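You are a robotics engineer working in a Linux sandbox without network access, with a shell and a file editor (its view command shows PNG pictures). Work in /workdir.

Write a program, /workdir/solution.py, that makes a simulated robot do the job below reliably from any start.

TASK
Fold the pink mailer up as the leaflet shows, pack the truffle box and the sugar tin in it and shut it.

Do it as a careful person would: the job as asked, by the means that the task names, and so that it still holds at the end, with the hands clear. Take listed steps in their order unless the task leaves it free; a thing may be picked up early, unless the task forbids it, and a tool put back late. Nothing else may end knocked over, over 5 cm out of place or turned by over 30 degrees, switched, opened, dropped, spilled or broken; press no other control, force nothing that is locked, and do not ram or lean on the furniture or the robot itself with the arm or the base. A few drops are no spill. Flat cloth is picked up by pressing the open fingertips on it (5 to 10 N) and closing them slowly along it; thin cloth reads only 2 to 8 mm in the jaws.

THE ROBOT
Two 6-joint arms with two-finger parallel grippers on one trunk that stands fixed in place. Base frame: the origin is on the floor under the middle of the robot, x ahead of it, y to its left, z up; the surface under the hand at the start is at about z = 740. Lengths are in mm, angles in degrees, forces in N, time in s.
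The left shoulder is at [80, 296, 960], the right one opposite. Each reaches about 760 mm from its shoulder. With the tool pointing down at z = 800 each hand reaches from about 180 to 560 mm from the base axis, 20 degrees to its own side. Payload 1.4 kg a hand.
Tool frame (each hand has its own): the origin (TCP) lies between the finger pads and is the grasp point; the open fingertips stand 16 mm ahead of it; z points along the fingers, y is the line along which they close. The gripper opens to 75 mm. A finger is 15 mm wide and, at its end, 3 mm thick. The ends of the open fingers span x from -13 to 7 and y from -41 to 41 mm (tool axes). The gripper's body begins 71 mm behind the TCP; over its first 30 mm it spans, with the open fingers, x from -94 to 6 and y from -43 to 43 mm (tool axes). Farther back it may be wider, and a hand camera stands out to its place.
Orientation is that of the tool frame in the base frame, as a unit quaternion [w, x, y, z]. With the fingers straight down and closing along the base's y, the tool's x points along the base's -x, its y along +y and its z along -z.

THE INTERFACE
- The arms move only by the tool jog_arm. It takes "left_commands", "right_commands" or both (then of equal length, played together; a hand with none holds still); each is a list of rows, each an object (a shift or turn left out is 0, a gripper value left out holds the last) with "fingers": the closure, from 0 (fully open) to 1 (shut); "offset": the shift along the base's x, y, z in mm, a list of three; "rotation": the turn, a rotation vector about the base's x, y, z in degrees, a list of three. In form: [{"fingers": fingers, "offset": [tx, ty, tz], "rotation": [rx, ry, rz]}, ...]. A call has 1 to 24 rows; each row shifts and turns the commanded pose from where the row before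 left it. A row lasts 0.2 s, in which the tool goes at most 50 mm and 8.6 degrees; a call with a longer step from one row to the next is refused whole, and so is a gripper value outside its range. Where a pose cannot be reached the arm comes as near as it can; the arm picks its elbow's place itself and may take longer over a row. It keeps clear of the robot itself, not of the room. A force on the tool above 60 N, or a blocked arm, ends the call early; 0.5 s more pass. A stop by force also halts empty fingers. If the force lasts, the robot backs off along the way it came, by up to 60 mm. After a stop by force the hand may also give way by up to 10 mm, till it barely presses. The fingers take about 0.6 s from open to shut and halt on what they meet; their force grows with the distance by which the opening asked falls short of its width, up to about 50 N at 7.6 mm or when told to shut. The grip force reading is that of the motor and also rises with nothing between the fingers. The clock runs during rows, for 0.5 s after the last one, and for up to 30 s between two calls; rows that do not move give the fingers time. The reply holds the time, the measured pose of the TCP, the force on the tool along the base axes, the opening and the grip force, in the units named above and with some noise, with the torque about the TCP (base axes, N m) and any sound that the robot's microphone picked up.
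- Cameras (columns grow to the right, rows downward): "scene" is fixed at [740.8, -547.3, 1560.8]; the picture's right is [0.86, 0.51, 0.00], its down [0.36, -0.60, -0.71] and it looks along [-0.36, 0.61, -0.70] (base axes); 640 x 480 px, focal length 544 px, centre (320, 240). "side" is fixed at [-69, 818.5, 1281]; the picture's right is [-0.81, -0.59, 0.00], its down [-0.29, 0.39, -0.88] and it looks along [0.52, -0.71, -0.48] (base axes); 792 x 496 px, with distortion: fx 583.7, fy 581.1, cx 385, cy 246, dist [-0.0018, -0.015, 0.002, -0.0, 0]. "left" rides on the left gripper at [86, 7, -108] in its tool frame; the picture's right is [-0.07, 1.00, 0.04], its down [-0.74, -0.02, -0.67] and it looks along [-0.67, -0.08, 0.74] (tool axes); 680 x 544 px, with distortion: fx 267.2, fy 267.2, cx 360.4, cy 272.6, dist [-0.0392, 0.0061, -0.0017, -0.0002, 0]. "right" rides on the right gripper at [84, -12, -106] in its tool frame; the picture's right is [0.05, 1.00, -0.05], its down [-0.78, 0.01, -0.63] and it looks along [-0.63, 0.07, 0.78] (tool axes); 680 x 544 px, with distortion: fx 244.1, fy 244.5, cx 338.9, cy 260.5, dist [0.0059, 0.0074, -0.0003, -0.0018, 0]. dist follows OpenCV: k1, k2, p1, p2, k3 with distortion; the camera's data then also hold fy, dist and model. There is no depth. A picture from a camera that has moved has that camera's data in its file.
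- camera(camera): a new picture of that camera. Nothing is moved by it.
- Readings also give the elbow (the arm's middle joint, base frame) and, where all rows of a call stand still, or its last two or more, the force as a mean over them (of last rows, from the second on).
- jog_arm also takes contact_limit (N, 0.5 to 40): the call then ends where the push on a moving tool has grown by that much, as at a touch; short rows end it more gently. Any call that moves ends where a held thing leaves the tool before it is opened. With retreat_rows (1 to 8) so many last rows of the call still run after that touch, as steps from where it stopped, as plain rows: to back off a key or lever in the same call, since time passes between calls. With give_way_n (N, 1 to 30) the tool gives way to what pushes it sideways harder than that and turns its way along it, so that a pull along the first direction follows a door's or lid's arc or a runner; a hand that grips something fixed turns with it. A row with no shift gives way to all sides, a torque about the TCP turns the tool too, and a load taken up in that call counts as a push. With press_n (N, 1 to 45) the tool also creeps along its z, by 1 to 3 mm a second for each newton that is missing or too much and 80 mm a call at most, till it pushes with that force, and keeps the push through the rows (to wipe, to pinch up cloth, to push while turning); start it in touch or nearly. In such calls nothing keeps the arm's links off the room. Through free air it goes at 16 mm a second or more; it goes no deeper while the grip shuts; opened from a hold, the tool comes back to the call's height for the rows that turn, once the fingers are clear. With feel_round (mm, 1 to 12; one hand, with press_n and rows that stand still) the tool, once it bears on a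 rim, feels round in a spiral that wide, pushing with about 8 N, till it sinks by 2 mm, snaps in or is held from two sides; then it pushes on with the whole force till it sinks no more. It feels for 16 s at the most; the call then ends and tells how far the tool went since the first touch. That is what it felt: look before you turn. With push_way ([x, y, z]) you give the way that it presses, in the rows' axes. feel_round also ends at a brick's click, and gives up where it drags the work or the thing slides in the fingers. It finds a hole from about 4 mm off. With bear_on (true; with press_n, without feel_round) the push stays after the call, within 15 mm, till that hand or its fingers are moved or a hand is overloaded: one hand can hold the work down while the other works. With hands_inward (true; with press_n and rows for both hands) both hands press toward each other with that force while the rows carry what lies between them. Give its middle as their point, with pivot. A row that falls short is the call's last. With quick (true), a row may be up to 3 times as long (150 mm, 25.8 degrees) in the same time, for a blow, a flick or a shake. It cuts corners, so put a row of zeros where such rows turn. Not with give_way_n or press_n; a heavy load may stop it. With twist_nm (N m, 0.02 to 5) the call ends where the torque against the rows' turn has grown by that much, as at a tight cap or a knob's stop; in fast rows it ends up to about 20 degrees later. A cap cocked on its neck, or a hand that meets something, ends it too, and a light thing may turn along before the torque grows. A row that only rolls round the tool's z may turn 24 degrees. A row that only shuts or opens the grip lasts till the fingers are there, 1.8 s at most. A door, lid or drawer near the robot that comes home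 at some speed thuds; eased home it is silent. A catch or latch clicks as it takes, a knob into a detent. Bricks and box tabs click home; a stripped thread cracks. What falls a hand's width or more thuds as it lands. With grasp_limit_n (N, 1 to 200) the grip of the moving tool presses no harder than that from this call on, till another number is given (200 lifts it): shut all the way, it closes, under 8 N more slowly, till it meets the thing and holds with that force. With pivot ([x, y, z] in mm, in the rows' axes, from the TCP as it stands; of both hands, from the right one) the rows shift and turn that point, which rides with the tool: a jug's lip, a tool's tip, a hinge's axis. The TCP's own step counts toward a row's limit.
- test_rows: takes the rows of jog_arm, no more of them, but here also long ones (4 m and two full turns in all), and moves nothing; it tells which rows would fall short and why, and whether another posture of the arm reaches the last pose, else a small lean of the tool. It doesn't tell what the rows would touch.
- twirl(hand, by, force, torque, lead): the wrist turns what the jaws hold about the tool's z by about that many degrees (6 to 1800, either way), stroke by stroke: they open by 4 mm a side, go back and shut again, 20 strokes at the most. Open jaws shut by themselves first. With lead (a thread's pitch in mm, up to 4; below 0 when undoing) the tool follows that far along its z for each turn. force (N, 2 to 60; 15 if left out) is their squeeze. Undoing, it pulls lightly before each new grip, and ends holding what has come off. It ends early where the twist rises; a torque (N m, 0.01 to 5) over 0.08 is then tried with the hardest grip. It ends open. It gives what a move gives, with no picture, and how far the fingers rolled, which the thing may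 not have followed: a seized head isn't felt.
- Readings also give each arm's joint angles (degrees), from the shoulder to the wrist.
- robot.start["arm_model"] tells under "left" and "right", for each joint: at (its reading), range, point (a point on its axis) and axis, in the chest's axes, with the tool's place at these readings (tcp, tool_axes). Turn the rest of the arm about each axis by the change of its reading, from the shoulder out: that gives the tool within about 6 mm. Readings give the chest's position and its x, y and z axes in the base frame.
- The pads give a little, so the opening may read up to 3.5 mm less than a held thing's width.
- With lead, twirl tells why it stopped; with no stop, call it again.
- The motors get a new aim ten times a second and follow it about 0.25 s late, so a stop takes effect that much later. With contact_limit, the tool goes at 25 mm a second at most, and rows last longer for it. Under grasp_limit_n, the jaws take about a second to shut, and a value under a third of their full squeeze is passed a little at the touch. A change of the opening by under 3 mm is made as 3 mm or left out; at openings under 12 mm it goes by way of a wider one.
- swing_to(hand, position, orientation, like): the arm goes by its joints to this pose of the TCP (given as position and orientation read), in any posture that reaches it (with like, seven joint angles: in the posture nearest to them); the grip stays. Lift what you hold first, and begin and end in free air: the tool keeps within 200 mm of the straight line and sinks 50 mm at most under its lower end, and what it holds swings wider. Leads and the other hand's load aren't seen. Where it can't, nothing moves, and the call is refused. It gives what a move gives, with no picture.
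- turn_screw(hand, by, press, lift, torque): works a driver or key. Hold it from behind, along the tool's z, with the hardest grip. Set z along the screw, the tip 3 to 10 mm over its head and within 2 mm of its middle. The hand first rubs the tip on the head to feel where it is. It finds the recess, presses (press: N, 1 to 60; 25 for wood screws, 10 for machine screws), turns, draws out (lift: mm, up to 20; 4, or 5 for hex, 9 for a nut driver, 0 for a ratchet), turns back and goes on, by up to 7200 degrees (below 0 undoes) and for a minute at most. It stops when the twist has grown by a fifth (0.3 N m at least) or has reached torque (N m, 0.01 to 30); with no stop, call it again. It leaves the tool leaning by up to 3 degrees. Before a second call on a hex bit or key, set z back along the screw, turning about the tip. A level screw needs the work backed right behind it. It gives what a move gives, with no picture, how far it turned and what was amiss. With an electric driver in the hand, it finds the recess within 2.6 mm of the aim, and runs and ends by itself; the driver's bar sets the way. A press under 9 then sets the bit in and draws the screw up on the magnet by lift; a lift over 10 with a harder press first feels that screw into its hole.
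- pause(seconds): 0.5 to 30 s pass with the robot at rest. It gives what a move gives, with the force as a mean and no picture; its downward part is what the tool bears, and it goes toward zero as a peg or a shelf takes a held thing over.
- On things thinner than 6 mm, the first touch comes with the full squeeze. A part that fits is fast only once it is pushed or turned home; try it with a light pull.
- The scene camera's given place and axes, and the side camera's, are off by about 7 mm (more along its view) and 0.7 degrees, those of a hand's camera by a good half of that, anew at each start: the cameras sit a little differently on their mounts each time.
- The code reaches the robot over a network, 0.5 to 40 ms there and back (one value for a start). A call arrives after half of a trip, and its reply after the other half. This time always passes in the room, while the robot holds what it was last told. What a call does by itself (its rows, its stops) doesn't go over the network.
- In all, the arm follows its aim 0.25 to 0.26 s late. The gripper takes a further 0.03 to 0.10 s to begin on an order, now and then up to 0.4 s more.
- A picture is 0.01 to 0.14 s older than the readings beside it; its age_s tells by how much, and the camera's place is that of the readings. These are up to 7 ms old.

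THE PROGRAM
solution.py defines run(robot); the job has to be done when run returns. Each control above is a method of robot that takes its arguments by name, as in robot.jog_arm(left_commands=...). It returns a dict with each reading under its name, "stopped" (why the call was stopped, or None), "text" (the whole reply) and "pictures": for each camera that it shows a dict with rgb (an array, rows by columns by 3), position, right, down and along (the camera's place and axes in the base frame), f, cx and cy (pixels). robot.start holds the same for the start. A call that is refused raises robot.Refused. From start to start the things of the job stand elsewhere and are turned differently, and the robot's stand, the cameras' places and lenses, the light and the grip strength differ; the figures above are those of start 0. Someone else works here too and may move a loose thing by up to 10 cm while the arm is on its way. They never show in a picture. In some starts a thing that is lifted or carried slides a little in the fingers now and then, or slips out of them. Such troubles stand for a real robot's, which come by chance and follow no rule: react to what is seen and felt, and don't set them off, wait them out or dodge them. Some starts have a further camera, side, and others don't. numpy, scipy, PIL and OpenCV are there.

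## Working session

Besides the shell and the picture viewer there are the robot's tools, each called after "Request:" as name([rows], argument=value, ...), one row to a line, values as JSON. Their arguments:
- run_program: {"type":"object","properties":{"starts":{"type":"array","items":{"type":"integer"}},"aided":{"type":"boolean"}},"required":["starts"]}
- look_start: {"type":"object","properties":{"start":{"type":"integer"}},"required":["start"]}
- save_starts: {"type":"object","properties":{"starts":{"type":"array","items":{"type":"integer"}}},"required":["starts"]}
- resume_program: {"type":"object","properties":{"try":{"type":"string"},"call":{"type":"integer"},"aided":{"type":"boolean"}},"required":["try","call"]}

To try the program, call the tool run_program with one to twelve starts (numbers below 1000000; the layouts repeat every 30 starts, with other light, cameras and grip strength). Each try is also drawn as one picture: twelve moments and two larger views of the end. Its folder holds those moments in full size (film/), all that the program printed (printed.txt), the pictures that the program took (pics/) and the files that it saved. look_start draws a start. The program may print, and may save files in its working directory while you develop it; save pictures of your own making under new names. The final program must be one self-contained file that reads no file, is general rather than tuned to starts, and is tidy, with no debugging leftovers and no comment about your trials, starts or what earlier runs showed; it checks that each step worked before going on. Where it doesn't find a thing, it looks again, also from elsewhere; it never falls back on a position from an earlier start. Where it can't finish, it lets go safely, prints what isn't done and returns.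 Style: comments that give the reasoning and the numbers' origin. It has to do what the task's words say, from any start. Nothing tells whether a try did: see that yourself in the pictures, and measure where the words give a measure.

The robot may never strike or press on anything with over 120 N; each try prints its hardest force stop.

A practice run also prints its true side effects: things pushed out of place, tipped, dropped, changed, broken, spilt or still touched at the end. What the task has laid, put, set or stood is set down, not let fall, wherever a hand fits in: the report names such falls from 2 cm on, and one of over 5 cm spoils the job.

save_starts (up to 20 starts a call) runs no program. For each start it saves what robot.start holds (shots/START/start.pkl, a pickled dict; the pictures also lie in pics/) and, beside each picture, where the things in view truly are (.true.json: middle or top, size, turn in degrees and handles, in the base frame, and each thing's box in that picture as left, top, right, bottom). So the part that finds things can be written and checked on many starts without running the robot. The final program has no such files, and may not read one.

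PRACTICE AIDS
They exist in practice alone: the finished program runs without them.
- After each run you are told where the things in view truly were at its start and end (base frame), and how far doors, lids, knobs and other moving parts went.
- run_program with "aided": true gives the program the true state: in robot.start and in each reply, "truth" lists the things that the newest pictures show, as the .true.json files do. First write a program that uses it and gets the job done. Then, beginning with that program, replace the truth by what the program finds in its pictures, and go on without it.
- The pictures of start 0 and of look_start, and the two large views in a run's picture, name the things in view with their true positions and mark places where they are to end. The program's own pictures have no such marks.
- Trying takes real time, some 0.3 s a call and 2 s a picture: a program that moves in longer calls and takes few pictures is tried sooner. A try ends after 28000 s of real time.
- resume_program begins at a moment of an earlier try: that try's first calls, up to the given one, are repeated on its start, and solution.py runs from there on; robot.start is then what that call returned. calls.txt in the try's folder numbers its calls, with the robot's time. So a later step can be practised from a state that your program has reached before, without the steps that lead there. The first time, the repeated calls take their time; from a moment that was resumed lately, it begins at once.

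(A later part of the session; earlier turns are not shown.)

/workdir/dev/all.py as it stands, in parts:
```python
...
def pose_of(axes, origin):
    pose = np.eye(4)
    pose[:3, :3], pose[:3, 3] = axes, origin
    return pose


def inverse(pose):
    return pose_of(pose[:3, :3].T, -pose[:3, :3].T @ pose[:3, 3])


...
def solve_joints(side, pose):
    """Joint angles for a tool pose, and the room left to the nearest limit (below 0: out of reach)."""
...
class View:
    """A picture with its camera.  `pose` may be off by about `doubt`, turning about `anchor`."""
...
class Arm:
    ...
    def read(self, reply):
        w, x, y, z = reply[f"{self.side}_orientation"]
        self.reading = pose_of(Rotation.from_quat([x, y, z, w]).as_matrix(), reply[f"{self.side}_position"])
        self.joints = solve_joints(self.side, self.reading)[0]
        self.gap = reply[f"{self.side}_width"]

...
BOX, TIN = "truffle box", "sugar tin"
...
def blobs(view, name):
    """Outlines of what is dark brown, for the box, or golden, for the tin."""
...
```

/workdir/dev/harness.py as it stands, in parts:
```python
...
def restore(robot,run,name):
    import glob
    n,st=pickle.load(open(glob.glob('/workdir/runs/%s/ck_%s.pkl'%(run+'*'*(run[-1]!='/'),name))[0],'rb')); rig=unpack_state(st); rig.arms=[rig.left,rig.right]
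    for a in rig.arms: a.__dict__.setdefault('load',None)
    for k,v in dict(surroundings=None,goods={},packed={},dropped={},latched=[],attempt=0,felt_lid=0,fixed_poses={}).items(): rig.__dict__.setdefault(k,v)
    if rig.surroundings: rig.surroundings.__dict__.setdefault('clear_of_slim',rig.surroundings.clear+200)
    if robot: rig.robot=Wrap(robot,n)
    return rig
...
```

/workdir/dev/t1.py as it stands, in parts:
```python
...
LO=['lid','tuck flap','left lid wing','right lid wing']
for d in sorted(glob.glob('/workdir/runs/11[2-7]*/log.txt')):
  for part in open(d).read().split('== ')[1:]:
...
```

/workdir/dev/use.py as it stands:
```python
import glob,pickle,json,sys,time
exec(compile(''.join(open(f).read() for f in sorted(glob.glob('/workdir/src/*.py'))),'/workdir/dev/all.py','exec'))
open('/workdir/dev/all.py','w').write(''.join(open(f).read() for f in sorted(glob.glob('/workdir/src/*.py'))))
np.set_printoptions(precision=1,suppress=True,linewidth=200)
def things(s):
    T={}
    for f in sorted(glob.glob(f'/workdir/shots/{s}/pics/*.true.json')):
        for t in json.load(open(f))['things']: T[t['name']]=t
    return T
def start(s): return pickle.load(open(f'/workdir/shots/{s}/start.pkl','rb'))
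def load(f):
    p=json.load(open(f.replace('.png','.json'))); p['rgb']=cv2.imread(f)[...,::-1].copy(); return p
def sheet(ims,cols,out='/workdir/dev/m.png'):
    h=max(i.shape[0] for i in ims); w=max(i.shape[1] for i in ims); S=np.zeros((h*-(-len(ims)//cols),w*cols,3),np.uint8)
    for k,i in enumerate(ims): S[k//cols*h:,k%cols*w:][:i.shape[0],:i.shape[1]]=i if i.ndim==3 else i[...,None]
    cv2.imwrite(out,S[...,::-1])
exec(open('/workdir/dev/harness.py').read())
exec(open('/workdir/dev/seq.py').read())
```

```bash
cd /workdir/dev; cat > t.py <<'E'
from use import *
ims=[]
for r in sorted(glob.glob('/workdir/runs/11[47]_*')):
    L=open(r+'/log.txt').read().split('\n')
    for i,l in enumerate(L):
        if l.startswith('load') and 'hold' in L[i-1]:
            n=int(re.search(r'#(\d+)',L[i-1])[1])+1
            f=glob.glob(r+'/pics/%03d_*.png'%n)
            if not f: continue
            p=load(f[0]); v=View(p); im=p['rgb'].copy()
            name=BOX if 'truffle' in [x for x in L[:i] if x.startswith('==')][-1] else TIN
            for o in blobs(v,name): cv2.polylines(im,[o],True,(0,255,0),1)
            im=im[150:450,180:540].copy(); cv2.putText(im,r[-7:]+l[l.index(']')+1:][:26],(2,12),0,0.45,(0,0,255),1)
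            ims.append(im)
sheet(ims[:15],5)
E
python t.py
```

```text
(no output)
```

View /workdir/dev/m.png

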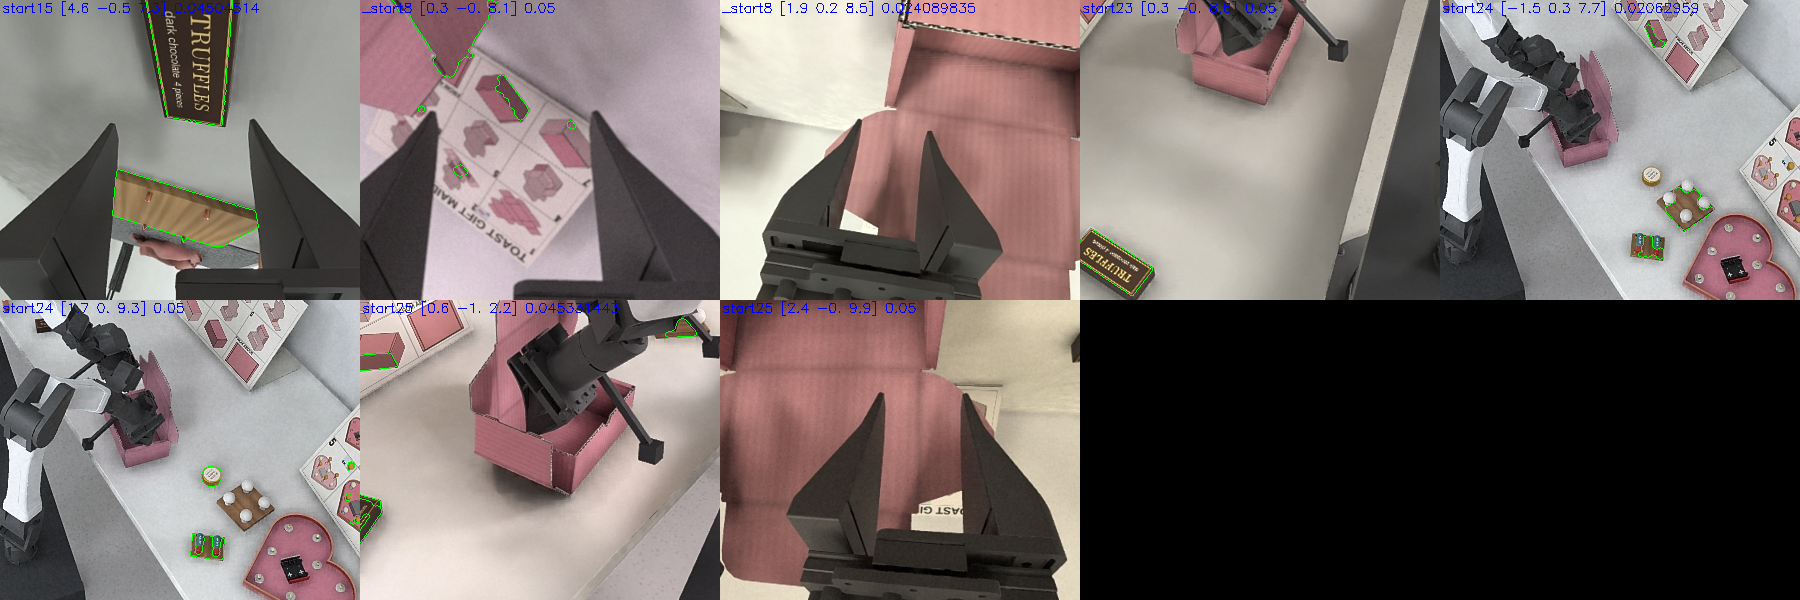

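```bash
cd /workdir/dev; cat >> use.py <<'E'
def pic_of(r,n):
    k=sum('camera' in l for l in open(r+'/calls.txt').read().split('\n')[:n])
    return sorted(f for f in glob.glob(r+'/pics/*.png') if not f.split('/')[-1].startswith('000'))[k-1]
E
cat > t.py <<'E'
from use import *
ims=[]
for r in sorted(glob.glob('/workdir/runs/11[47]_*')):
    L=open(r+'/log.txt').read().split('\n')
    for i,l in enumerate(L):
        if l.startswith('load') and 'hold' in L[i-1]:
            n=int(re.search(r'#(\d+)',L[i-1])[1])+1
            p=load(pic_of(r,n)); v=View(p); im=p['rgb'].copy()
            name=BOX if 'truffle' in [x for x in L[:i] if x.startswith('==')][-1] else TIN
            for o in blobs(v,name): cv2.polylines(im,[o],True,(0,255,0),1)
            im=im[130:430,180:540].copy(); cv2.putText(im,r[-7:]+l[l.index(']')+1:][:26],(2,12),0,0.45,(0,0,255),1)
            ims.append(im)
sheet(ims[:16],4)
E
python t.py
```

```text
(no output)
```

View /workdir/dev/m.png

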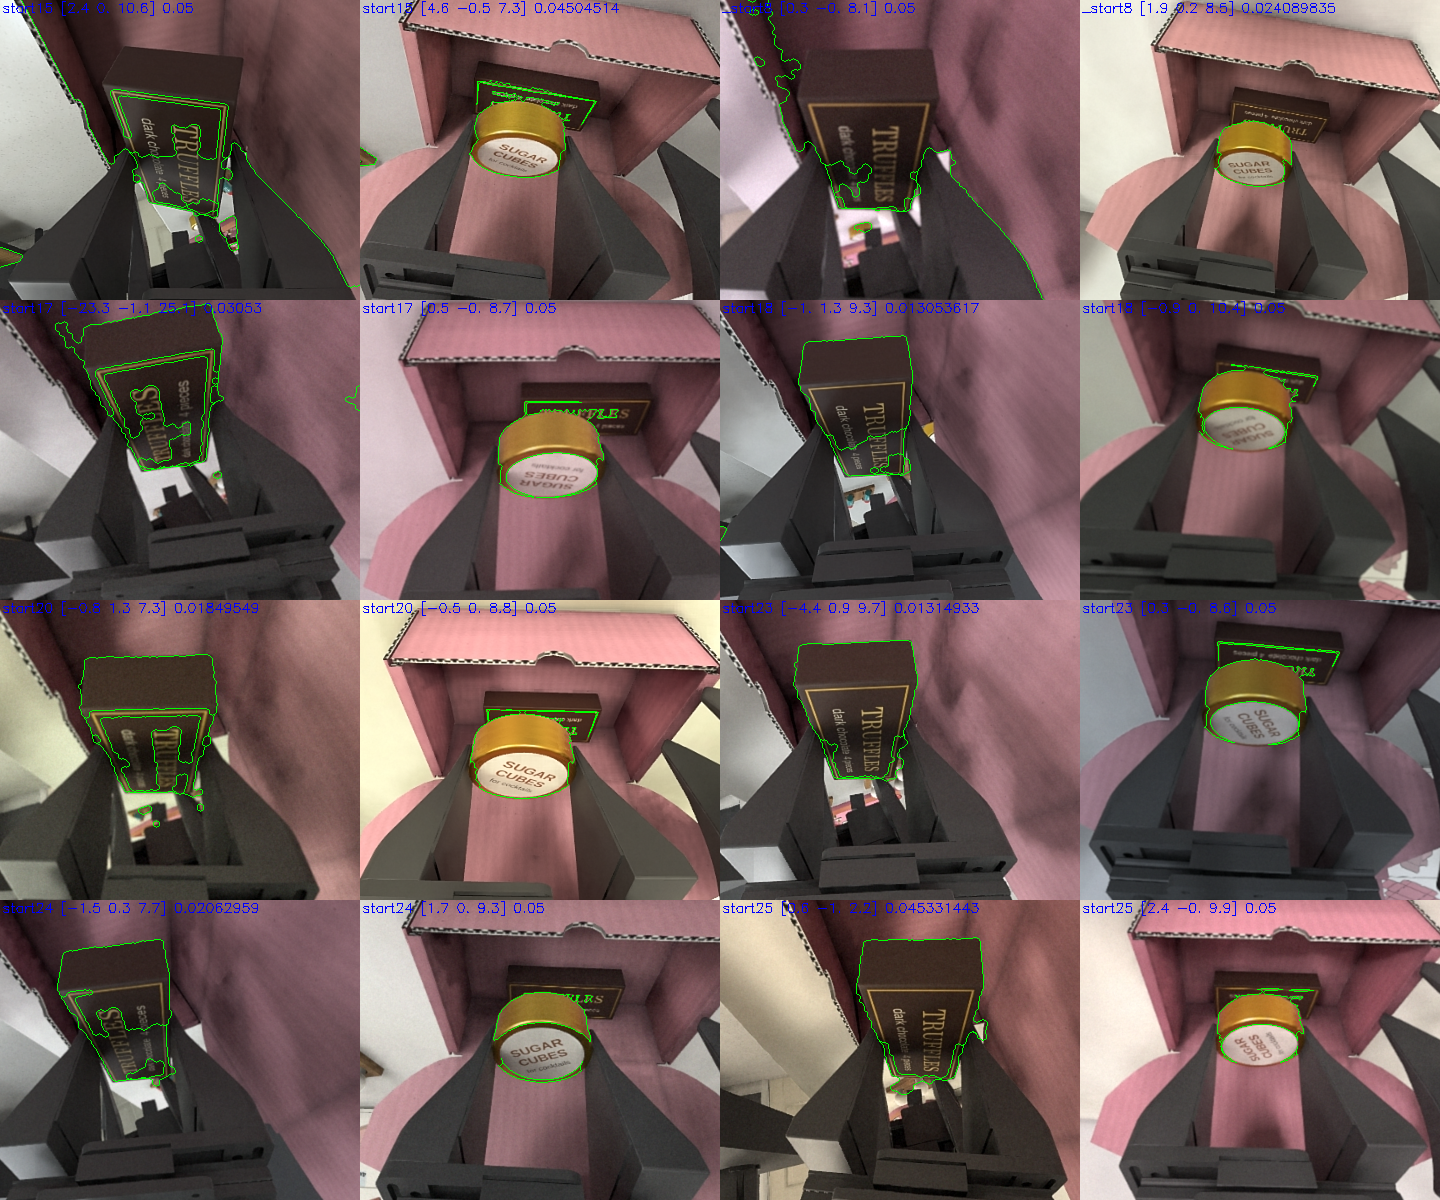

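```bash
cd /workdir/dev; cat > t.py <<'E'
from use import *
for r in ['117_start25','117_start18']:
    rig=restore(None,r+'/','cal'); R='/workdir/runs/'+r
    step=None; out=[]
    for l in open(R+'/log.txt'):
        if l.startswith('=='): step=''.join(w[0] for w in l.split()[1:] if w!='the')
        m=re.match(r'#(\d+) look',l)
        if m:
            d=pickle.load(open(R+'/look%03d.pkl'%int(m[1]),'rb')); s=''
            for p,side,pose,anchor,hid in d['views']:
                if side:
                    cam=pose_of(np.c_[p['right'],p['down'],p['along']],p['position'])
                    mount=pose_of(np.c_[(0,1,0),(-.76,0,-.65),(-.65,0,.76)],(85,0,-107))
                    s+=' %s%.0f'%(side[0],solve_joints(side,cam@inverse(mount))[0][2])
            out.append(step+s)
    print(r,'; '.join(out))
E
python t.py; sed -n 1,200p /workdir/src/c_vision.py
```

```text
# ------------------------------------------------------------------------------------------------
# Seeing the mailer.
# ------------------------------------------------------------------------------------------------


def disc(radius):
    return cv2.getStructuringElement(cv2.MORPH_ELLIPSE, (2 * radius + 1,) * 2)


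def sample(image, pixels, outside=np.nan):
    return map_coordinates(image, [pixels[..., 1], pixels[..., 0]], np.float32, order=1, cval=outside)


class View:
    """A picture with its camera.  `pose` may be off by about `doubt`, turning about `anchor`."""

    def __init__(self, picture):
        axes = rot(rotvec_of(np.c_[picture["right"], picture["down"], picture["along"]]))
        self.pose = pose_of(axes, picture["position"])
        self.anchor, self.doubt = self.pose[:3, 3], vec(7, 7, 7, 0.7, 0.7, 0.7)
        self.focal = vec(picture["f"], picture.get("fy") or picture["f"])
        self.centre = vec(picture["cx"], picture["cy"])
        self.distortion = np.zeros(5) if picture.get("dist") is None else vec(*picture["dist"])

        # Every camera has its own colour cast.  Table, walls and floor are grey, and the least red of
        # what is bright, so they give the white balance.
        rgb = cv2.GaussianBlur(np.asarray(picture["rgb"], np.float32), (0, 0), 0.6) + 1
        bright = rgb[rgb[..., 1] > 0.6 * np.percentile(rgb[..., 1], 90)]
        ratio = bright[:, 0] / bright[:, 1]
        self.rgb = rgb / np.median(bright[ratio < np.percentile(ratio, 10) * 1.08], 0)
        red, green, blue = np.moveaxis(self.rgb, -1, 0)
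        self.redness = red - green
        self.pink = np.clip(self.redness / (red + 0.2) * 10 - 0.4, 0, 1) * (blue > 0.88 * green)
        dark = ((red < 0.55) & (self.pink < 0.5)).astype(np.uint8)
        self.hidden = cv2.dilate(cv2.morphologyEx(dark, cv2.MORPH_OPEN, disc(5)), disc(3))

    @property
    def eye(self):
        return self.pose[:3, 3]

    def pixels(self, points):
        local = (points - self.eye) @ self.pose[:3, :3]
        depth = np.maximum(local[..., 2], 0.45 * norm(local, axis=-1))
        x, y = local[..., 0] / depth, local[..., 1] / depth
        k1, k2, p1, p2, k3 = self.distortion
        r2 = x * x + y * y
        gain = 1 + r2 * (k1 + r2 * (k2 + r2 * k3))
        flat = np.stack([x * gain + 2 * p1 * x * y + p2 * (r2 + 2 * x * x),
                         y * gain + 2 * p2 * x * y + p1 * (r2 + 2 * y * y)], -1)
        return np.where((depth == local[..., 2])[..., None], self.centre + self.focal * flat, -1000)

    def rays(self, pixels):
        lens = vec([self.focal[0], 0, self.centre[0]], [0, self.focal[1], self.centre[1]], EZ)
        flat = cv2.undistortPoints(np.asarray(pixels, float).reshape(-1, 1, 2), lens, self.distortion)[:, 0]
        return np.c_[flat, np.ones(len(flat))] @ self.pose[:3, :3].T

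    def on_level(self, pixels, height):
        rays = self.rays(pixels)
        return self.eye + rays * ((height - self.eye[2]) / np.minimum(rays[:, 2:], -1e-3))

    def hide(self, centres, radii):
        sizes = 1.25 * radii * self.focal[0] / np.maximum((centres - self.eye) @ self.pose[:3, 2], 40)
        for pixel, size in zip(self.pixels(centres), sizes):
            cv2.circle(self.hidden, tuple(int(c) for c in pixel), int(size) + 2, 1, -1)

    def shows(self, points):
        return sample(self.hidden, self.pixels(points), 1) < 0.5


MAP_CELL = 4.0
MAP_CORNER = vec(0, -700)
MAP_SHAPE = (250, 350)


def map_points(height):
    """The cells of a map of the table, as points at this height."""
    cells = np.moveaxis(np.indices(MAP_SHAPE), 0, -1) * MAP_CELL + MAP_CORNER
    return np.dstack([cells, np.full(MAP_SHAPE, height)])


def search_blank(views, height, yaws=range(-180, 180, 3)):
    """Matches the flat blank's shape against the pink on the table.  Gives its pose and a score up to 1."""
    points = map_points(height)
    votes = sum(np.nan_to_num(2 * sample(v.pink, v.pixels(points)) - 1) * v.shows(points) for v in views)
    radius = int(330 / MAP_CELL)
    votes = np.pad(np.clip(votes, -1, 1).astype(np.float32), radius)
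    cells = (np.indices((2 * radius + 1,) * 2) - radius) * MAP_CELL
    flat = np.dstack([*cells, 0 * cells[0]])
    inside = (np.min([panel.beyond(flat) for panel in PANELS], 0) < 1).astype(np.float32)
    shape = 2 * inside - cv2.dilate(inside, disc(7))
    best = (-1, None)
    for yaw in yaws:
        turned = cv2.warpAffine(shape, cv2.getRotationMatrix2D((radius, radius), float(yaw), 1), shape.shape)
        _, score, _, (column, row) = cv2.minMaxLoc(cv2.matchTemplate(votes, turned, cv2.TM_CCORR))
        if score > best[0]:
            best = score, pose_of(rot_z(yaw), [*(MAP_CORNER + vec(row, column) * MAP_CELL), height])
    return best[1], best[0] / np.abs(shape).sum()


def outline_samples():
    """Points every 4 mm along the panels' sides: panel number, place, outward normal, is it a cut."""
    rows = []
    for i, panel in enumerate(PANELS):
        for kind, start, end, outward in zip(panel.sides, panel.corners, np.roll(panel.corners, -1, 0), panel.outward):
            for point in steps(start, end, 4)[1:-1] if kind != "-" else ():
                in_notch = point[1] < -120 and abs(point[0]) < 14
                at_tab = abs(point[0]) == INNER_END and 15 < abs(point[1]) < 46
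                if not in_notch and not at_tab:
                    rows.append((i, point, outward, kind == "c"))
    return [np.array(column) for column in zip(*rows)]


OUTLINE = outline_samples()


def expected_edges(view, mailer, only=None):
    """Where pink should end in this view: against the room, or at a cut face, which is not pink.
    Gives panel numbers, points, pixels and the outward normals in the picture."""
    number, flat, outward, is_cut = (column if only is None else column[only] for column in OUTLINE)
    frames = np.array(mailer.frames)[number]
    points = np.einsum("nij,nj->ni", frames[:, :3, :3], flat) + frames[:, :3, 3]
    outward = np.einsum("nij,nj->ni", frames[:, :3, :3], outward)
    distance = norm(view.eye - points, axis=1)
    to_eye = (view.eye - points) / distance[:, None]
    face = frames[:, :3, 2] * np.sign((frames[:, :3, 2] * to_eye).sum(1, keepdims=True))
    points = points + HALF_CARD * face
    face_seen, cut_seen = (face * to_eye).sum(1), (outward * to_eye).sum(1)
    sideways = (outward * face_seen[:, None] - face * cut_seen[:, None]) / np.hypot(face_seen, cut_seen)[:, None]
    hits, depths = mailer.first_hit(view.eye, np.r_[points - 0.7 * sideways, points + 4 * sideways] - view.eye)
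    within, behind = np.split(hits, 2)
    uncovered = (within == number) | (within >= 0) & (depths[:len(points)] > 1)
    keep = (within == number) & (face_seen > 0.1) & (behind < 0)
    keep |= uncovered & is_cut & (2 * HALF_CARD * cut_seen * view.focal[0] / distance > 1.2) & (mailer.distance(points + 4 * outward) > 1)
    keep &= view.shows(points)
    points, pixels = points[keep], view.pixels(points[keep])
    along = view.pixels(points + np.cross(frames[:, :3, 2], outward)[keep]) - pixels
    normals = along[:, ::-1] * vec(1, -1) / (norm(along, axis=1)[:, None] + 1e-9)
    normals *= np.sign(((view.pixels(points + sideways[keep]) - pixels) * normals).sum(1))[:, None]
    return number[keep], points, pixels, normals


def edge_offsets(view, pixels, normals, reach):
    """How many pixels along each normal the pink really ends; nan where it does not within reach."""
    offsets = np.arange(-reach.max(initial=0) - 2, reach.max(initial=0) + 2.01, 0.25)
    line = pixels[:, None] + normals[:, None] * offsets[:, None]
    redness, offsets = sample(view.redness, line), offsets[5:-5]
    drop = np.nan_to_num(redness[:, :-10] - redness[:, 10:]) * (sample(view.hidden, line[:, 5:-5], 1) < 0.5)
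    drop *= (np.abs(offsets) <= reach[:, None] + 0.5) & (drop > 0.3 * np.nan_to_num(redness[:, :-10]))
    best = (drop * (1 - 0.3 * (offsets / np.maximum(reach[:, None], 8)) ** 2)).argmax(1)
    found = (drop[np.arange(len(best)), best] > 0.04) & (np.abs(offsets[best]) <= reach)
    return np.where(found, offsets[best], np.nan)


def carried_by(creases):
    """Which of the outline's points move with these creases."""
    return np.array([any(hangs_on(panel.name, name) for name in creases) for panel in PANELS])[OUTLINE[0]]


def fit_mailer(views, guess, shift, creases=None, only=None):
    """Refines the mailer's place on the table (off by about `shift`), the creases named with their
    uncertainties, and the views' poses, until the model's edges lie on those in the pictures.
    Gives the mailer and the share of its expected edges that were found."""
    creases = creases or {}
    first_view = 3 + len(creases)
    prior = np.r_[shift, shift, shift / 2.5, list(creases.values()), np.concatenate([v.doubt for v in views])]
    carried = np.array([[hangs_on(panel.name, name) for panel in PANELS] for name in creases])
    given = [view.pose for view in views]
    change, mailer = np.zeros(len(prior)), guess
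    for trust in (2.5, 1.5, 0.9, 0.5, 0.25, 0.1, 0, 0):
        slopes, misses, reaches = [], [], []
        for k, view in enumerate(views):
            number, points, pixels, normals = expected_edges(view, mailer, only)
            pull = np.stack([((view.pixels(points + e) - pixels) * normals).sum(1) for e in (EX, EY, EZ)], 1)
            slope = np.zeros((len(points), len(prior)))
            slope[:, :2], slope[:, 2] = pull[:, :2], np.radians(np.cross(points - mailer.middle, pull)[:, 2])
            for j, name in enumerate(creases):
                panel = PANEL[name]
                turning = np.cross(points - mailer.point(*panel.corners[0], on=name), pull)
                slope[:, 3 + j] = np.radians(turning @ mailer.way(*panel.axis, on=name)) * carried[j][number]
            slope[:, first_view + 6 * k:][:, :6] = -np.c_[pull, np.radians(np.cross(points - view.anchor, pull))]
            reaches.append(np.clip(trust * norm(slope * prior, axis=1), 2.5, 40))
            misses.append(edge_offsets(view, pixels, normals, reaches[-1]))
            slopes.append(slope)
        found = np.isfinite(np.concatenate(misses))
        slope, miss, reach = (np.concatenate(parts)[found] for parts in (slopes, misses, reaches))
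        step = np.zeros(len(prior))
        for _ in range(5):
            weight = 0.3 / (1 + ((miss - slope @ step) / (0.3 * reach)) ** 2) / (reach / 2.5)
            step = np.linalg.solve(slope.T * weight @ slope + np.diag(prior ** -2.0),
                                   slope.T @ (weight * miss) - change / prior ** 2)
        change += step
        mailer = Mailer(motion(vec(*change[:2], 0, 0, 0, change[2]), guess.middle) @ guess.pose,
                        guess.angles | {name: guess.angles[name] + change[3 + j] for j, name in enumerate(creases)})
        for k, view in enumerate(views):
            view.pose = motion(change[first_view + 6 * k:][:6], view.anchor) @ given[k]
    return mailer, (np.abs(miss) < 1.5).sum() / (len(found) + 5)


def agreement(views, mailer, only):
    """The number of the model's edge points that the pictures show within 2 mm, less that of the others.Traceback (most recent call last):
  File "/workdir/dev/t.py", line 15, in <module>
    out.append(step+s)
               ~~~~^~
TypeError: unsupported operand type(s) for +: 'NoneType' and 'str'
```

```bash
cd /workdir/dev; sed -i 's/step=None/step="-"/' t.py; python t.py; sed -n 200,280p /workdir/src/c_vision.py; cat tk.sh
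```

```text
117_start25 - l93 r14; - l112 r61; - l119 r30; - l83 r100; - l87 r82; - l81 r71; - l81 r64; - l80 r71; llbe0 l76 r82; llbe0 l74 r81; flbe0 l95 r94; flbe0 l86 r93; lrbe0 r63 l77; lrbe0 r62 l77; frbe0 r83 l109; frbe0 r75 l109; lfw0 l55 r125; lfw0 l55 r126; ffw0 r136 l71; ffw0 r118 l72; flfe0 l122 r102; flfe0 l65 r101; frfe0 r128 l101; frfe0 r55 l101; lliw0 l109 r77; lliw0 l105 r76; lriw0 r100 l93; lriw0 r98 l92; rlow0 l114 r109; rlow0 l89 r108; rrow0 r107 l113; rrow0 r90 l112; crs0 r48 l92; crs0 l54; crs0 r107; crs0 r135; crs0 r114 l129; cls0 l140 r115; cls0 l122 r116; ptb0 l99 r116; ptb0 l94 r117; pst0 r79 l112; pst0 r80 l112; frlw0 r85 l119; frlw0 r122 l119; fllw0 l70 r118; fllw0 l131 r119; ftf0 r51 l116; ftf0 r146 l116; til0 r14 l118; til0 l117 r77; til1 r85 l115; til1 l117 r74; til2 r76 l119; til2 l113 r66
117_start18 - l55 r65; - l68 r100; - l69 r99; - l92 r81; - l91 r82; - l74 r73; llbe0 l70 r83; llbe0 l68 r83; flbe0 l91 r104; flbe0 l82 r103; lrbe0 r71 l62; lrbe0 r69 l62; frbe0 r92 l83; frbe0 r82 l83; lfw0 l47 r121; lfw0 l45 r121; ffw0 r146 l82; ffw0 r128 l82; flfe0 l126 r111; flfe0 l39 r111; frfe0 r129 l136; frfe0 r44 l136; lliw0 l107 r82; lliw0 l104 r83; lriw0 r108 l85; lriw0 r105 l85; rlow0 l112 r121; rlow0 l89 r120; rrow0 r114 l120; rrow0 r92 l120; crs0 r14 l81; crs0 l46; crs0 r113; crs0 r140; crs0 r118 l125; cls0 l136 r117; cls0 l119 r118; ptb0 l101 r122; ptb0 l95 r122; pst0 r81 l117; pst0 r85 l116; frlw0 r89 l122; frlw0 r126 l123; fllw0 l79 r127; fllw0 l126 r126; ftf0 r65 l118; ftf0 r152 l117; til0 r36 l121; til0 l115 r82
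    """The number of the model's edge points that the pictures show within 2 mm, less that of the others.
    Points that fall on the same piece of an edge count as one."""
    score = 0
    for view in views:
        _, points, pixels, normals = expected_edges(view, mailer, only)
        reach = np.maximum(2 * view.focal[0] / norm(points - view.eye, axis=1), 1.5)
        merit = np.nan_to_num(1 - 0.5 * (edge_offsets(view, pixels, normals, reach) / reach) ** 2, nan=-1)
        score += (merit / (np.clip(1 - cdist(pixels, pixels) / (3 * reach), 0, 1) * (normals @ normals.T > 0)).sum(0)).sum()
    return score


def colour_votes(view, mailer):
    """Rays some 6 mm apart through the room round the mailer: +1 for one that sees pink, -1 for any other."""
    spacing = max(2, round(6 * view.focal[0] / norm(mailer.middle - view.eye)))
    rows, columns = (spacing * index for index in np.nonzero(view.hidden[::spacing, ::spacing] == 0))
    rays = view.rays(np.c_[columns, rows])
    near = norm(np.cross(mailer.point(0, 20, 50) - view.eye, rays), axis=1) < 240 * norm(rays, axis=1)
    return rays[near], 2 * view.pink[rows, columns][near] - 1


RANGES = {"front wall": (0, 110), "back wall": (0, 93), "lid": (-12, 92), "tuck flap": (-6, 124), "front ear": (-70, 120),
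          "back ear": (0, 120), "outer wall": (0, 90), "inner wall": (0, 180), "lid wing": (-6, 120)}


def measure(views, guess, shift, creases):
    """Like fit_mailer, for creases that may stand anywhere in their ranges.  Parents must come first.
    The lid's edges can be mistaken for the tray's, so for it and its flaps the pink area counts too."""
    mailer = fit_mailer(views, guess, shift, only=~carried_by(creases))[0]
    colours = [(view.eye, *colour_votes(view, mailer)) for view in views]

    def merit(name, only, state):
        score = agreement(views, state, only) - 0.08 * abs(state.bend(name) - guess.bend(name))
        for eye, rays, votes in colours if hangs_on(name, "lid") else ():
            score += 0.1 * votes[state.first_hit(eye, rays)[0] >= 0].sum()
        return score

    for k, name in enumerate(creases):
        angles = steps(*RANGES[name.removeprefix("left ").removeprefix("right ")], 1 if name in ("back wall", "lid") else 2)
        mailer = max((mailer.bent(name, angle) for angle in angles), key=partial(merit, name, ~carried_by(creases[k + 1:])))
    return fit_mailer(views, mailer, 2, dict.fromkeys(creases, 2))


def lid_by_print(views, mailer):
    """A lid that is nearly shut hardly changes the outline.  This is the angle at which the print on it looks
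    most alike in two views, after that likeness (up to 1)."""
    flat = np.stack(np.broadcast_arrays(*np.ogrid[-75:75, LID_Y + 8:TUCK_Y - 8], -HALF_CARD), -1)

    def likeness(angle):
        points = place(mailer.folded({"lid": angle}).frame("lid"), flat)
        shades = [sample(view.rgb[..., 1], view.pixels(points), 0) for view in views]
        prints = [(shade - cv2.blur(shade, (15, 15))) * view.shows(points) for view, shade in zip(views, shades)]
        return np.dot(*(unit(detail.ravel() + 1e-9) for detail in prints))

    return max((likeness(angle), angle) for angle in steps(66, 94, 0.5))


def search_mailer(views, guess):
    """Where the mailer, folded as it is, has pink inside its outline and none round it."""
    shifts = vec(*itertools.product(range(-128, 129, 8), range(-128, 129, 8), [0]))
    best = (-np.inf, guess)
    for turn in range(-48, 49, 4):
        turned, votes = guess.moved(motion(vec(0, 0, 0, 0, 0, turn), guess.middle) @ guess.pose), 0
        rim = np.vstack([place(turned.frames[i], point) for i, point in zip(OUTLINE[0][::6], OUTLINE[1][::6])])
        probes = (rim[:, None] + 12 * vec(EX, -EX, EY, -EY)).reshape(-1, 3)
        for view in views:
            inside = turned.first_hit(view.eye, probes - view.eye)[0] >= 0
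            pink = sample((2 * view.pink - 1) * (view.hidden == 0), view.pixels(probes + shifts[:, None]), 0)
            votes = votes + pink @ np.where(inside, 1, -3)
        if votes.max() > best[0]:
            best = votes.max(), turned.moved(pose_of(np.eye(3), shifts[votes.argmax()]) @ turned.pose)
    return best[1]


#!/bin/bash
for d in /workdir/runs/$1*; do f=$d/log.txt; [ -f $f ] && { echo -n "-- ${d##*/} "; sed -n '/== tuck in/,$p' $f | grep -E "TRUE|felt|==|TROUBLE" | sed -E 's/== (tuck in|press home) the lid/\n  \1/; s/.*TRUE \[([0-9]+), (-?[0-9]+).*\] -?[0-9]+ /\1:/; s/ (fw|bw|lfe|lbe|low|lwt|liw|rfe|rbe|row|rwt|riw)=[-0-9]+//g; s/(fw|bw)=[-0-9]+ ?//; s/ [lr]lw=9[0-9]//g; s/l=//; s/ tf=/\//' | tr '\n' ' ' | cut -c1-1200; echo; }; done
```

```bash
cd /workdir; sed -n 166,190p runs/117_start17/log.txt | cut -c1-150; for r in runs/11[3-7]*; do [ -f $r/log.txt ] && awk '/^==/{s=$2" "$4} /hold [lr]/{if(s~/pack|tuck/) print FILENAME,s,$0}' $r/log.txt; done | sed 's/runs.//; s/.log.txt//' | cut -c1-130
```

```text
 room 2 set_up
 ('3', '2 r fw f(-4,-48); 4 l lwt f(5,14); 6 l liw f(5,14)') [-89. -22.] [8.2 0. -5.7]
#411 look rl [425.2 -4.7] -92.3
 #412 near l [-88.3 -22.5 77.7] err [0.7 -0.5 0.5] push [-0.5 -0.2 0.4] w 43.6
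 #413 hold l [-128.4 -68.4 6.9] err [-38.7 -46.9 -63.1] push [-1.9 -0.8 -0. ] w 43.6
TROUBLE the left hand has slipped off run do_job act pack set_up take_hold
 #414 TRUE [436, -7, 748] -93 fw=89 bw=89 lfe=90 lbe=90 low=90 lwt=93 liw=86 rfe=90 row=90 rwt=91 riw=88
#431 look lr [423. -7.7] -91.5
== pack the sugar tin 1
sugar tin [600.9 -311.4 759.7] [601.3 -311. 759.8] [55.2 55.2 20. ]
 #434 r [300.2 186.1 11.3] err [1.7 -0.2 0.3] push [-0.2 0.2 -0.3] w 73.5
width 53.3
 room 5 set_up
 ('0', '4 l lwt f(5,14); 6 l liw f(5,14)') [-89. -22.] [8.2 0. -5.7]
#441 look rl [424.8 -7.2] -91.6
 #442 near l [-89.4 -21. 78.4] err [-0.4 1. 1.2] push [0.4 -0. -0.6] w 43.6
 #443 hold l [-88.9 -24.5 68.3] err [-0.3 -1.5 -1.7] push [-0. -0. -18.1] w 43.6
load [0.5 1.1 8.7] [0.5 -0. 8.7] 0.05
 #445 r [17. -28.9 10.5] err [1. 0.4 -0.9] push [-0.3 0.1 -1.6] w 53.3
 #446 TRUE [435, -10, 748] -92 fw=89 bw=89 lfe=90 low=90 lwt=93 liw=87 rfe=90 rbe=90 row=90 rwt=91 riw=88
 #448 TRUE [435, -10, 748] -92 fw=89 bw=89 lfe=90 low=90 lwt=93 liw=87 rfe=90 rbe=90 row=90 rwt=91 riw=88
 #450 r [15.7 -13.9 12.4] err [-0.3 4.1 1.1] push [-0.3 0.9 -0.5] w 53.3
#454 look rl [424.4 -6.5] -91.5
 #455 TRUE [435, -10, 748] -92 fw=89 bw=89 low=90 lwt=93 liw=87 rfe=90 rbe=90 row=90 rwt=91 riw=88
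== fold the right lid wing 0
113_start12 pack truffle  #435 hold r [87.1 -24.2 71. ] err [-1.8 -3.1 1. ] push [0.6 -0. -17.9] w 43.8
113_start12 pack sugar  #467 hold l [-88.9 -19.1 72.7] err [1.9 2.9 2.7] push [-0.3 -0.1 -18.1] w 43.5
113_start12 fold tuck  #529 hold l [-53. -56.9 51.6] err [1.9 1.6 3.6] push [0.3 0.1 -15.9] w 2.6
113_start12 tuck the  #548 hold l [-85.4 -36. 72.8] err [4. 1.8 2.8] push [-1.2 -0.1 -17.3] w 22.3
113_start14 pack truffle  #414 hold r [85.5 -20.9 70.6] err [-2.9 1.2 0.6] push [1. -0.2 -17.3] w 44.2
113_start14 pack sugar  #437 hold l [-90.4 -22.4 69.3] err [-1.5 1.7 -0.7] push [0.4 -0.1 -18. ] w 44.2
113_start14 fold tuck  #499 hold l [-45.1 -55.6 50.4] err [1.4 2.3 2.4] push [0.3 0.1 -15.8] w 2.4
113_start14 tuck the  #518 hold l [-85.3 -37.8 71.2] err [3. 0.8 1.2] push [-1. -0. -17.4] w 21.4
114_start15 pack truffle  #411 hold r [87.4 -24.9 69.7] err [-2. -2.6 -0.3] push [0.8 0.1 -17.3] w 43.9
114_start15 pack sugar  #434 hold l [-89.3 -19.8 70.9] err [0.6 3.1 0.9] push [-0.3 -0.2 -17.5] w 43.6
114_start15 fold tuck  #497 hold l [-53.6 -57.1 49.8] err [1. 0.9 1.8] push [0. -0. -14.8] w 2.5
114_start8 pack truffle  #402 hold r [88.2 -19.4 71.1] err [-1.3 3.1 1.1] push [0.4 -0.2 -17.7] w 43.8
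114_start8 pack sugar  #424 hold l [-87.5 -23.5 70.3] err [1.9 -2.4 0.3] push [-0.8 -0.1 -17.7] w 44.0
114_start8 fold tuck  #485 hold l [-53.3 -60. 49. ] err [1.7 -2.5 1. ] push [-0.4 0.2 -14.6] w 2.6
114_start8 tuck the  #504 hold l [-88.5 -37.8 70.2] err [1.1 -1.3 0.2] push [-0.6 -0.1 -17.8] w 21.6
116_start8 fold tuck  #485 hold l [-51.3 -59.7 49.4] err [2.8 -1. 1.4] push [-0.8 0. -14.2] w 2.4
116_start8 tuck the  #504 hold l [-87.4 -38.6 70.4] err [2.2 -1.1 0.4] push [-1. -0.2 -17.5] w 21.6
117_start17 pack truffle  #389 hold r [88.7 -22.9 71.4] err [-0.4 -0.5 1.4] push [-0.1 -0. -18.6] w 43.9
117_start17 pack sugar  #413 hold l [-128.4 -68.4 6.9] err [-38.7 -46.9 -63.1] push [-1.9 -0.8 -0. ] w 43.6
117_start17 pack sugar  #443 hold l [-88.9 -24.5 68.3] err [-0.3 -1.5 -1.7] push [-0. -0. -18.1] w 43.6
117_start17 fold tuck  #504 hold l [-53.7 -57.9 48.2] err [0.9 0.3 0.2] push [-0. 0.1 -15.4] w 2.6
117_start17 tuck the  #523 hold l [-88.4 -40.5 68.7] err [0.6 -3.6 -1.3] push [-0.6 -0.1 -17.8] w 21.6
117_start18 pack truffle  #406 hold r [89.2 -20.1 72.3] err [0.1 1.3 2.3] push [-0.8 0.3 -19.1] w 44.1
117_start18 pack sugar  #430 hold l [-88.5 -20.1 68.8] err [0.5 1.1 -1.2] push [-0.4 -0.3 -17.8] w 44.1
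117_start18 fold tuck  #492 hold l [-51.6 -57.7 46.9] err [2.2 0.2 -1.1] push [-1.1 -0.3 -14. ] w 2.4
117_start18 tuck the  #511 hold l [-86.7 -40.1 68.4] err [1.9 -1.8 -1.6] push [-1.3 -0.3 -17. ] w 21.6
117_start20 pack truffle  #419 hold r [90. -19.8 71. ] err [0.7 2. 1. ] push [-0.4 -0.2 -18.6] w 44.1
117_start20 pack sugar  #441 hold l [-87.7 -22.6 71.9] err [1.4 0.5 1.9] push [0.2 0.2 -18.7] w 43.7
117_start20 fold tuck  #503 hold l [-53.1 -56.8 50.8] err [0.8 1.7 2.8] push [0.6 0.3 -16.6] w 2.3
117_start20 tuck the  #522 hold l [-86.4 -39.7 71.6] err [1.8 -0.9 1.6] push [-0.4 0.2 -17.8] w 21.4
117_start23 pack truffle  #417 hold r [85.5 -18.7 72.7] err [-1.6 3.6 2.7] push [-0.1 0.1 -18.3] w 44.2
117_start23 pack sugar  #440 hold l [-88.1 -21.5 69.8] err [1. 1.7 -0.2] push [-0.5 -0.2 -17.7] w 44.2
117_start23 fold tuck  #502 hold l [-52.8 -57.7 48. ] err [1.7 0.4 -0. ] push [-0.3 0.1 -14.7] w 2.5
117_start23 tuck the  #521 hold l [-85.3 -37.6 69.3] err [2.8 1.3 -0.7] push [-1.2 -0.1 -16.9] w 21.6
117_start24 pack truffle  #402 hold r [88.2 -22. 71.3] err [-0.2 0. 1.3] push [-0.1 0. -18.2] w 43.7
117_start24 pack sugar  #425 hold l [-88.3 -22.9 70.7] err [0.1 -1.2 0.7] push [0.4 0.2 -18.8] w 44.3
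117_start24 fold tuck  #486 hold l [-52.4 -58.4 48.9] err [1.9 -0.4 0.9] push [-0.8 -0.2 -14.3] w 2.6
117_start24 tuck the  #505 hold l [-89.1 -40.2 69.5] err [0.1 -3.6 -0.5] push [0.1 0.1 -18.5] w 21.4
117_start25 pack truffle  #424 hold r [86.7 -21.5 74.7] err [-3.5 1.4 4.7] push [0.4 0.1 -18.1] w 43.8
117_start25 pack sugar  #446 hold l [-84. -22.7 70. ] err [3.3 -2.1 -0. ] push [-1.1 0.1 -17.4] w 43.5
117_start25 fold tuck  #506 hold l [-53.3 -58.1 48.7] err [0.2 1.7 0.7] push [0.5 0.3 -16.4] w 2.6
117_start25 tuck the  #525 hold l [-84.6 -41.5 70.9] err [3.8 -3.2 0.9] push [-1.3 0.4 -17.3] w 21.8
117_start25 tuck the  #573 hold l [-87.6 -41.1 70.9] err [0.5 -3.4 0.9] push [0.6 0.4 -19.2] w 21.4
117_start25 tuck the  #609 hold l [-84.3 -40.2 70.5] err [3.6 -3.6 0.5] push [-1.5 0.1 -17.3] w 22.4
```

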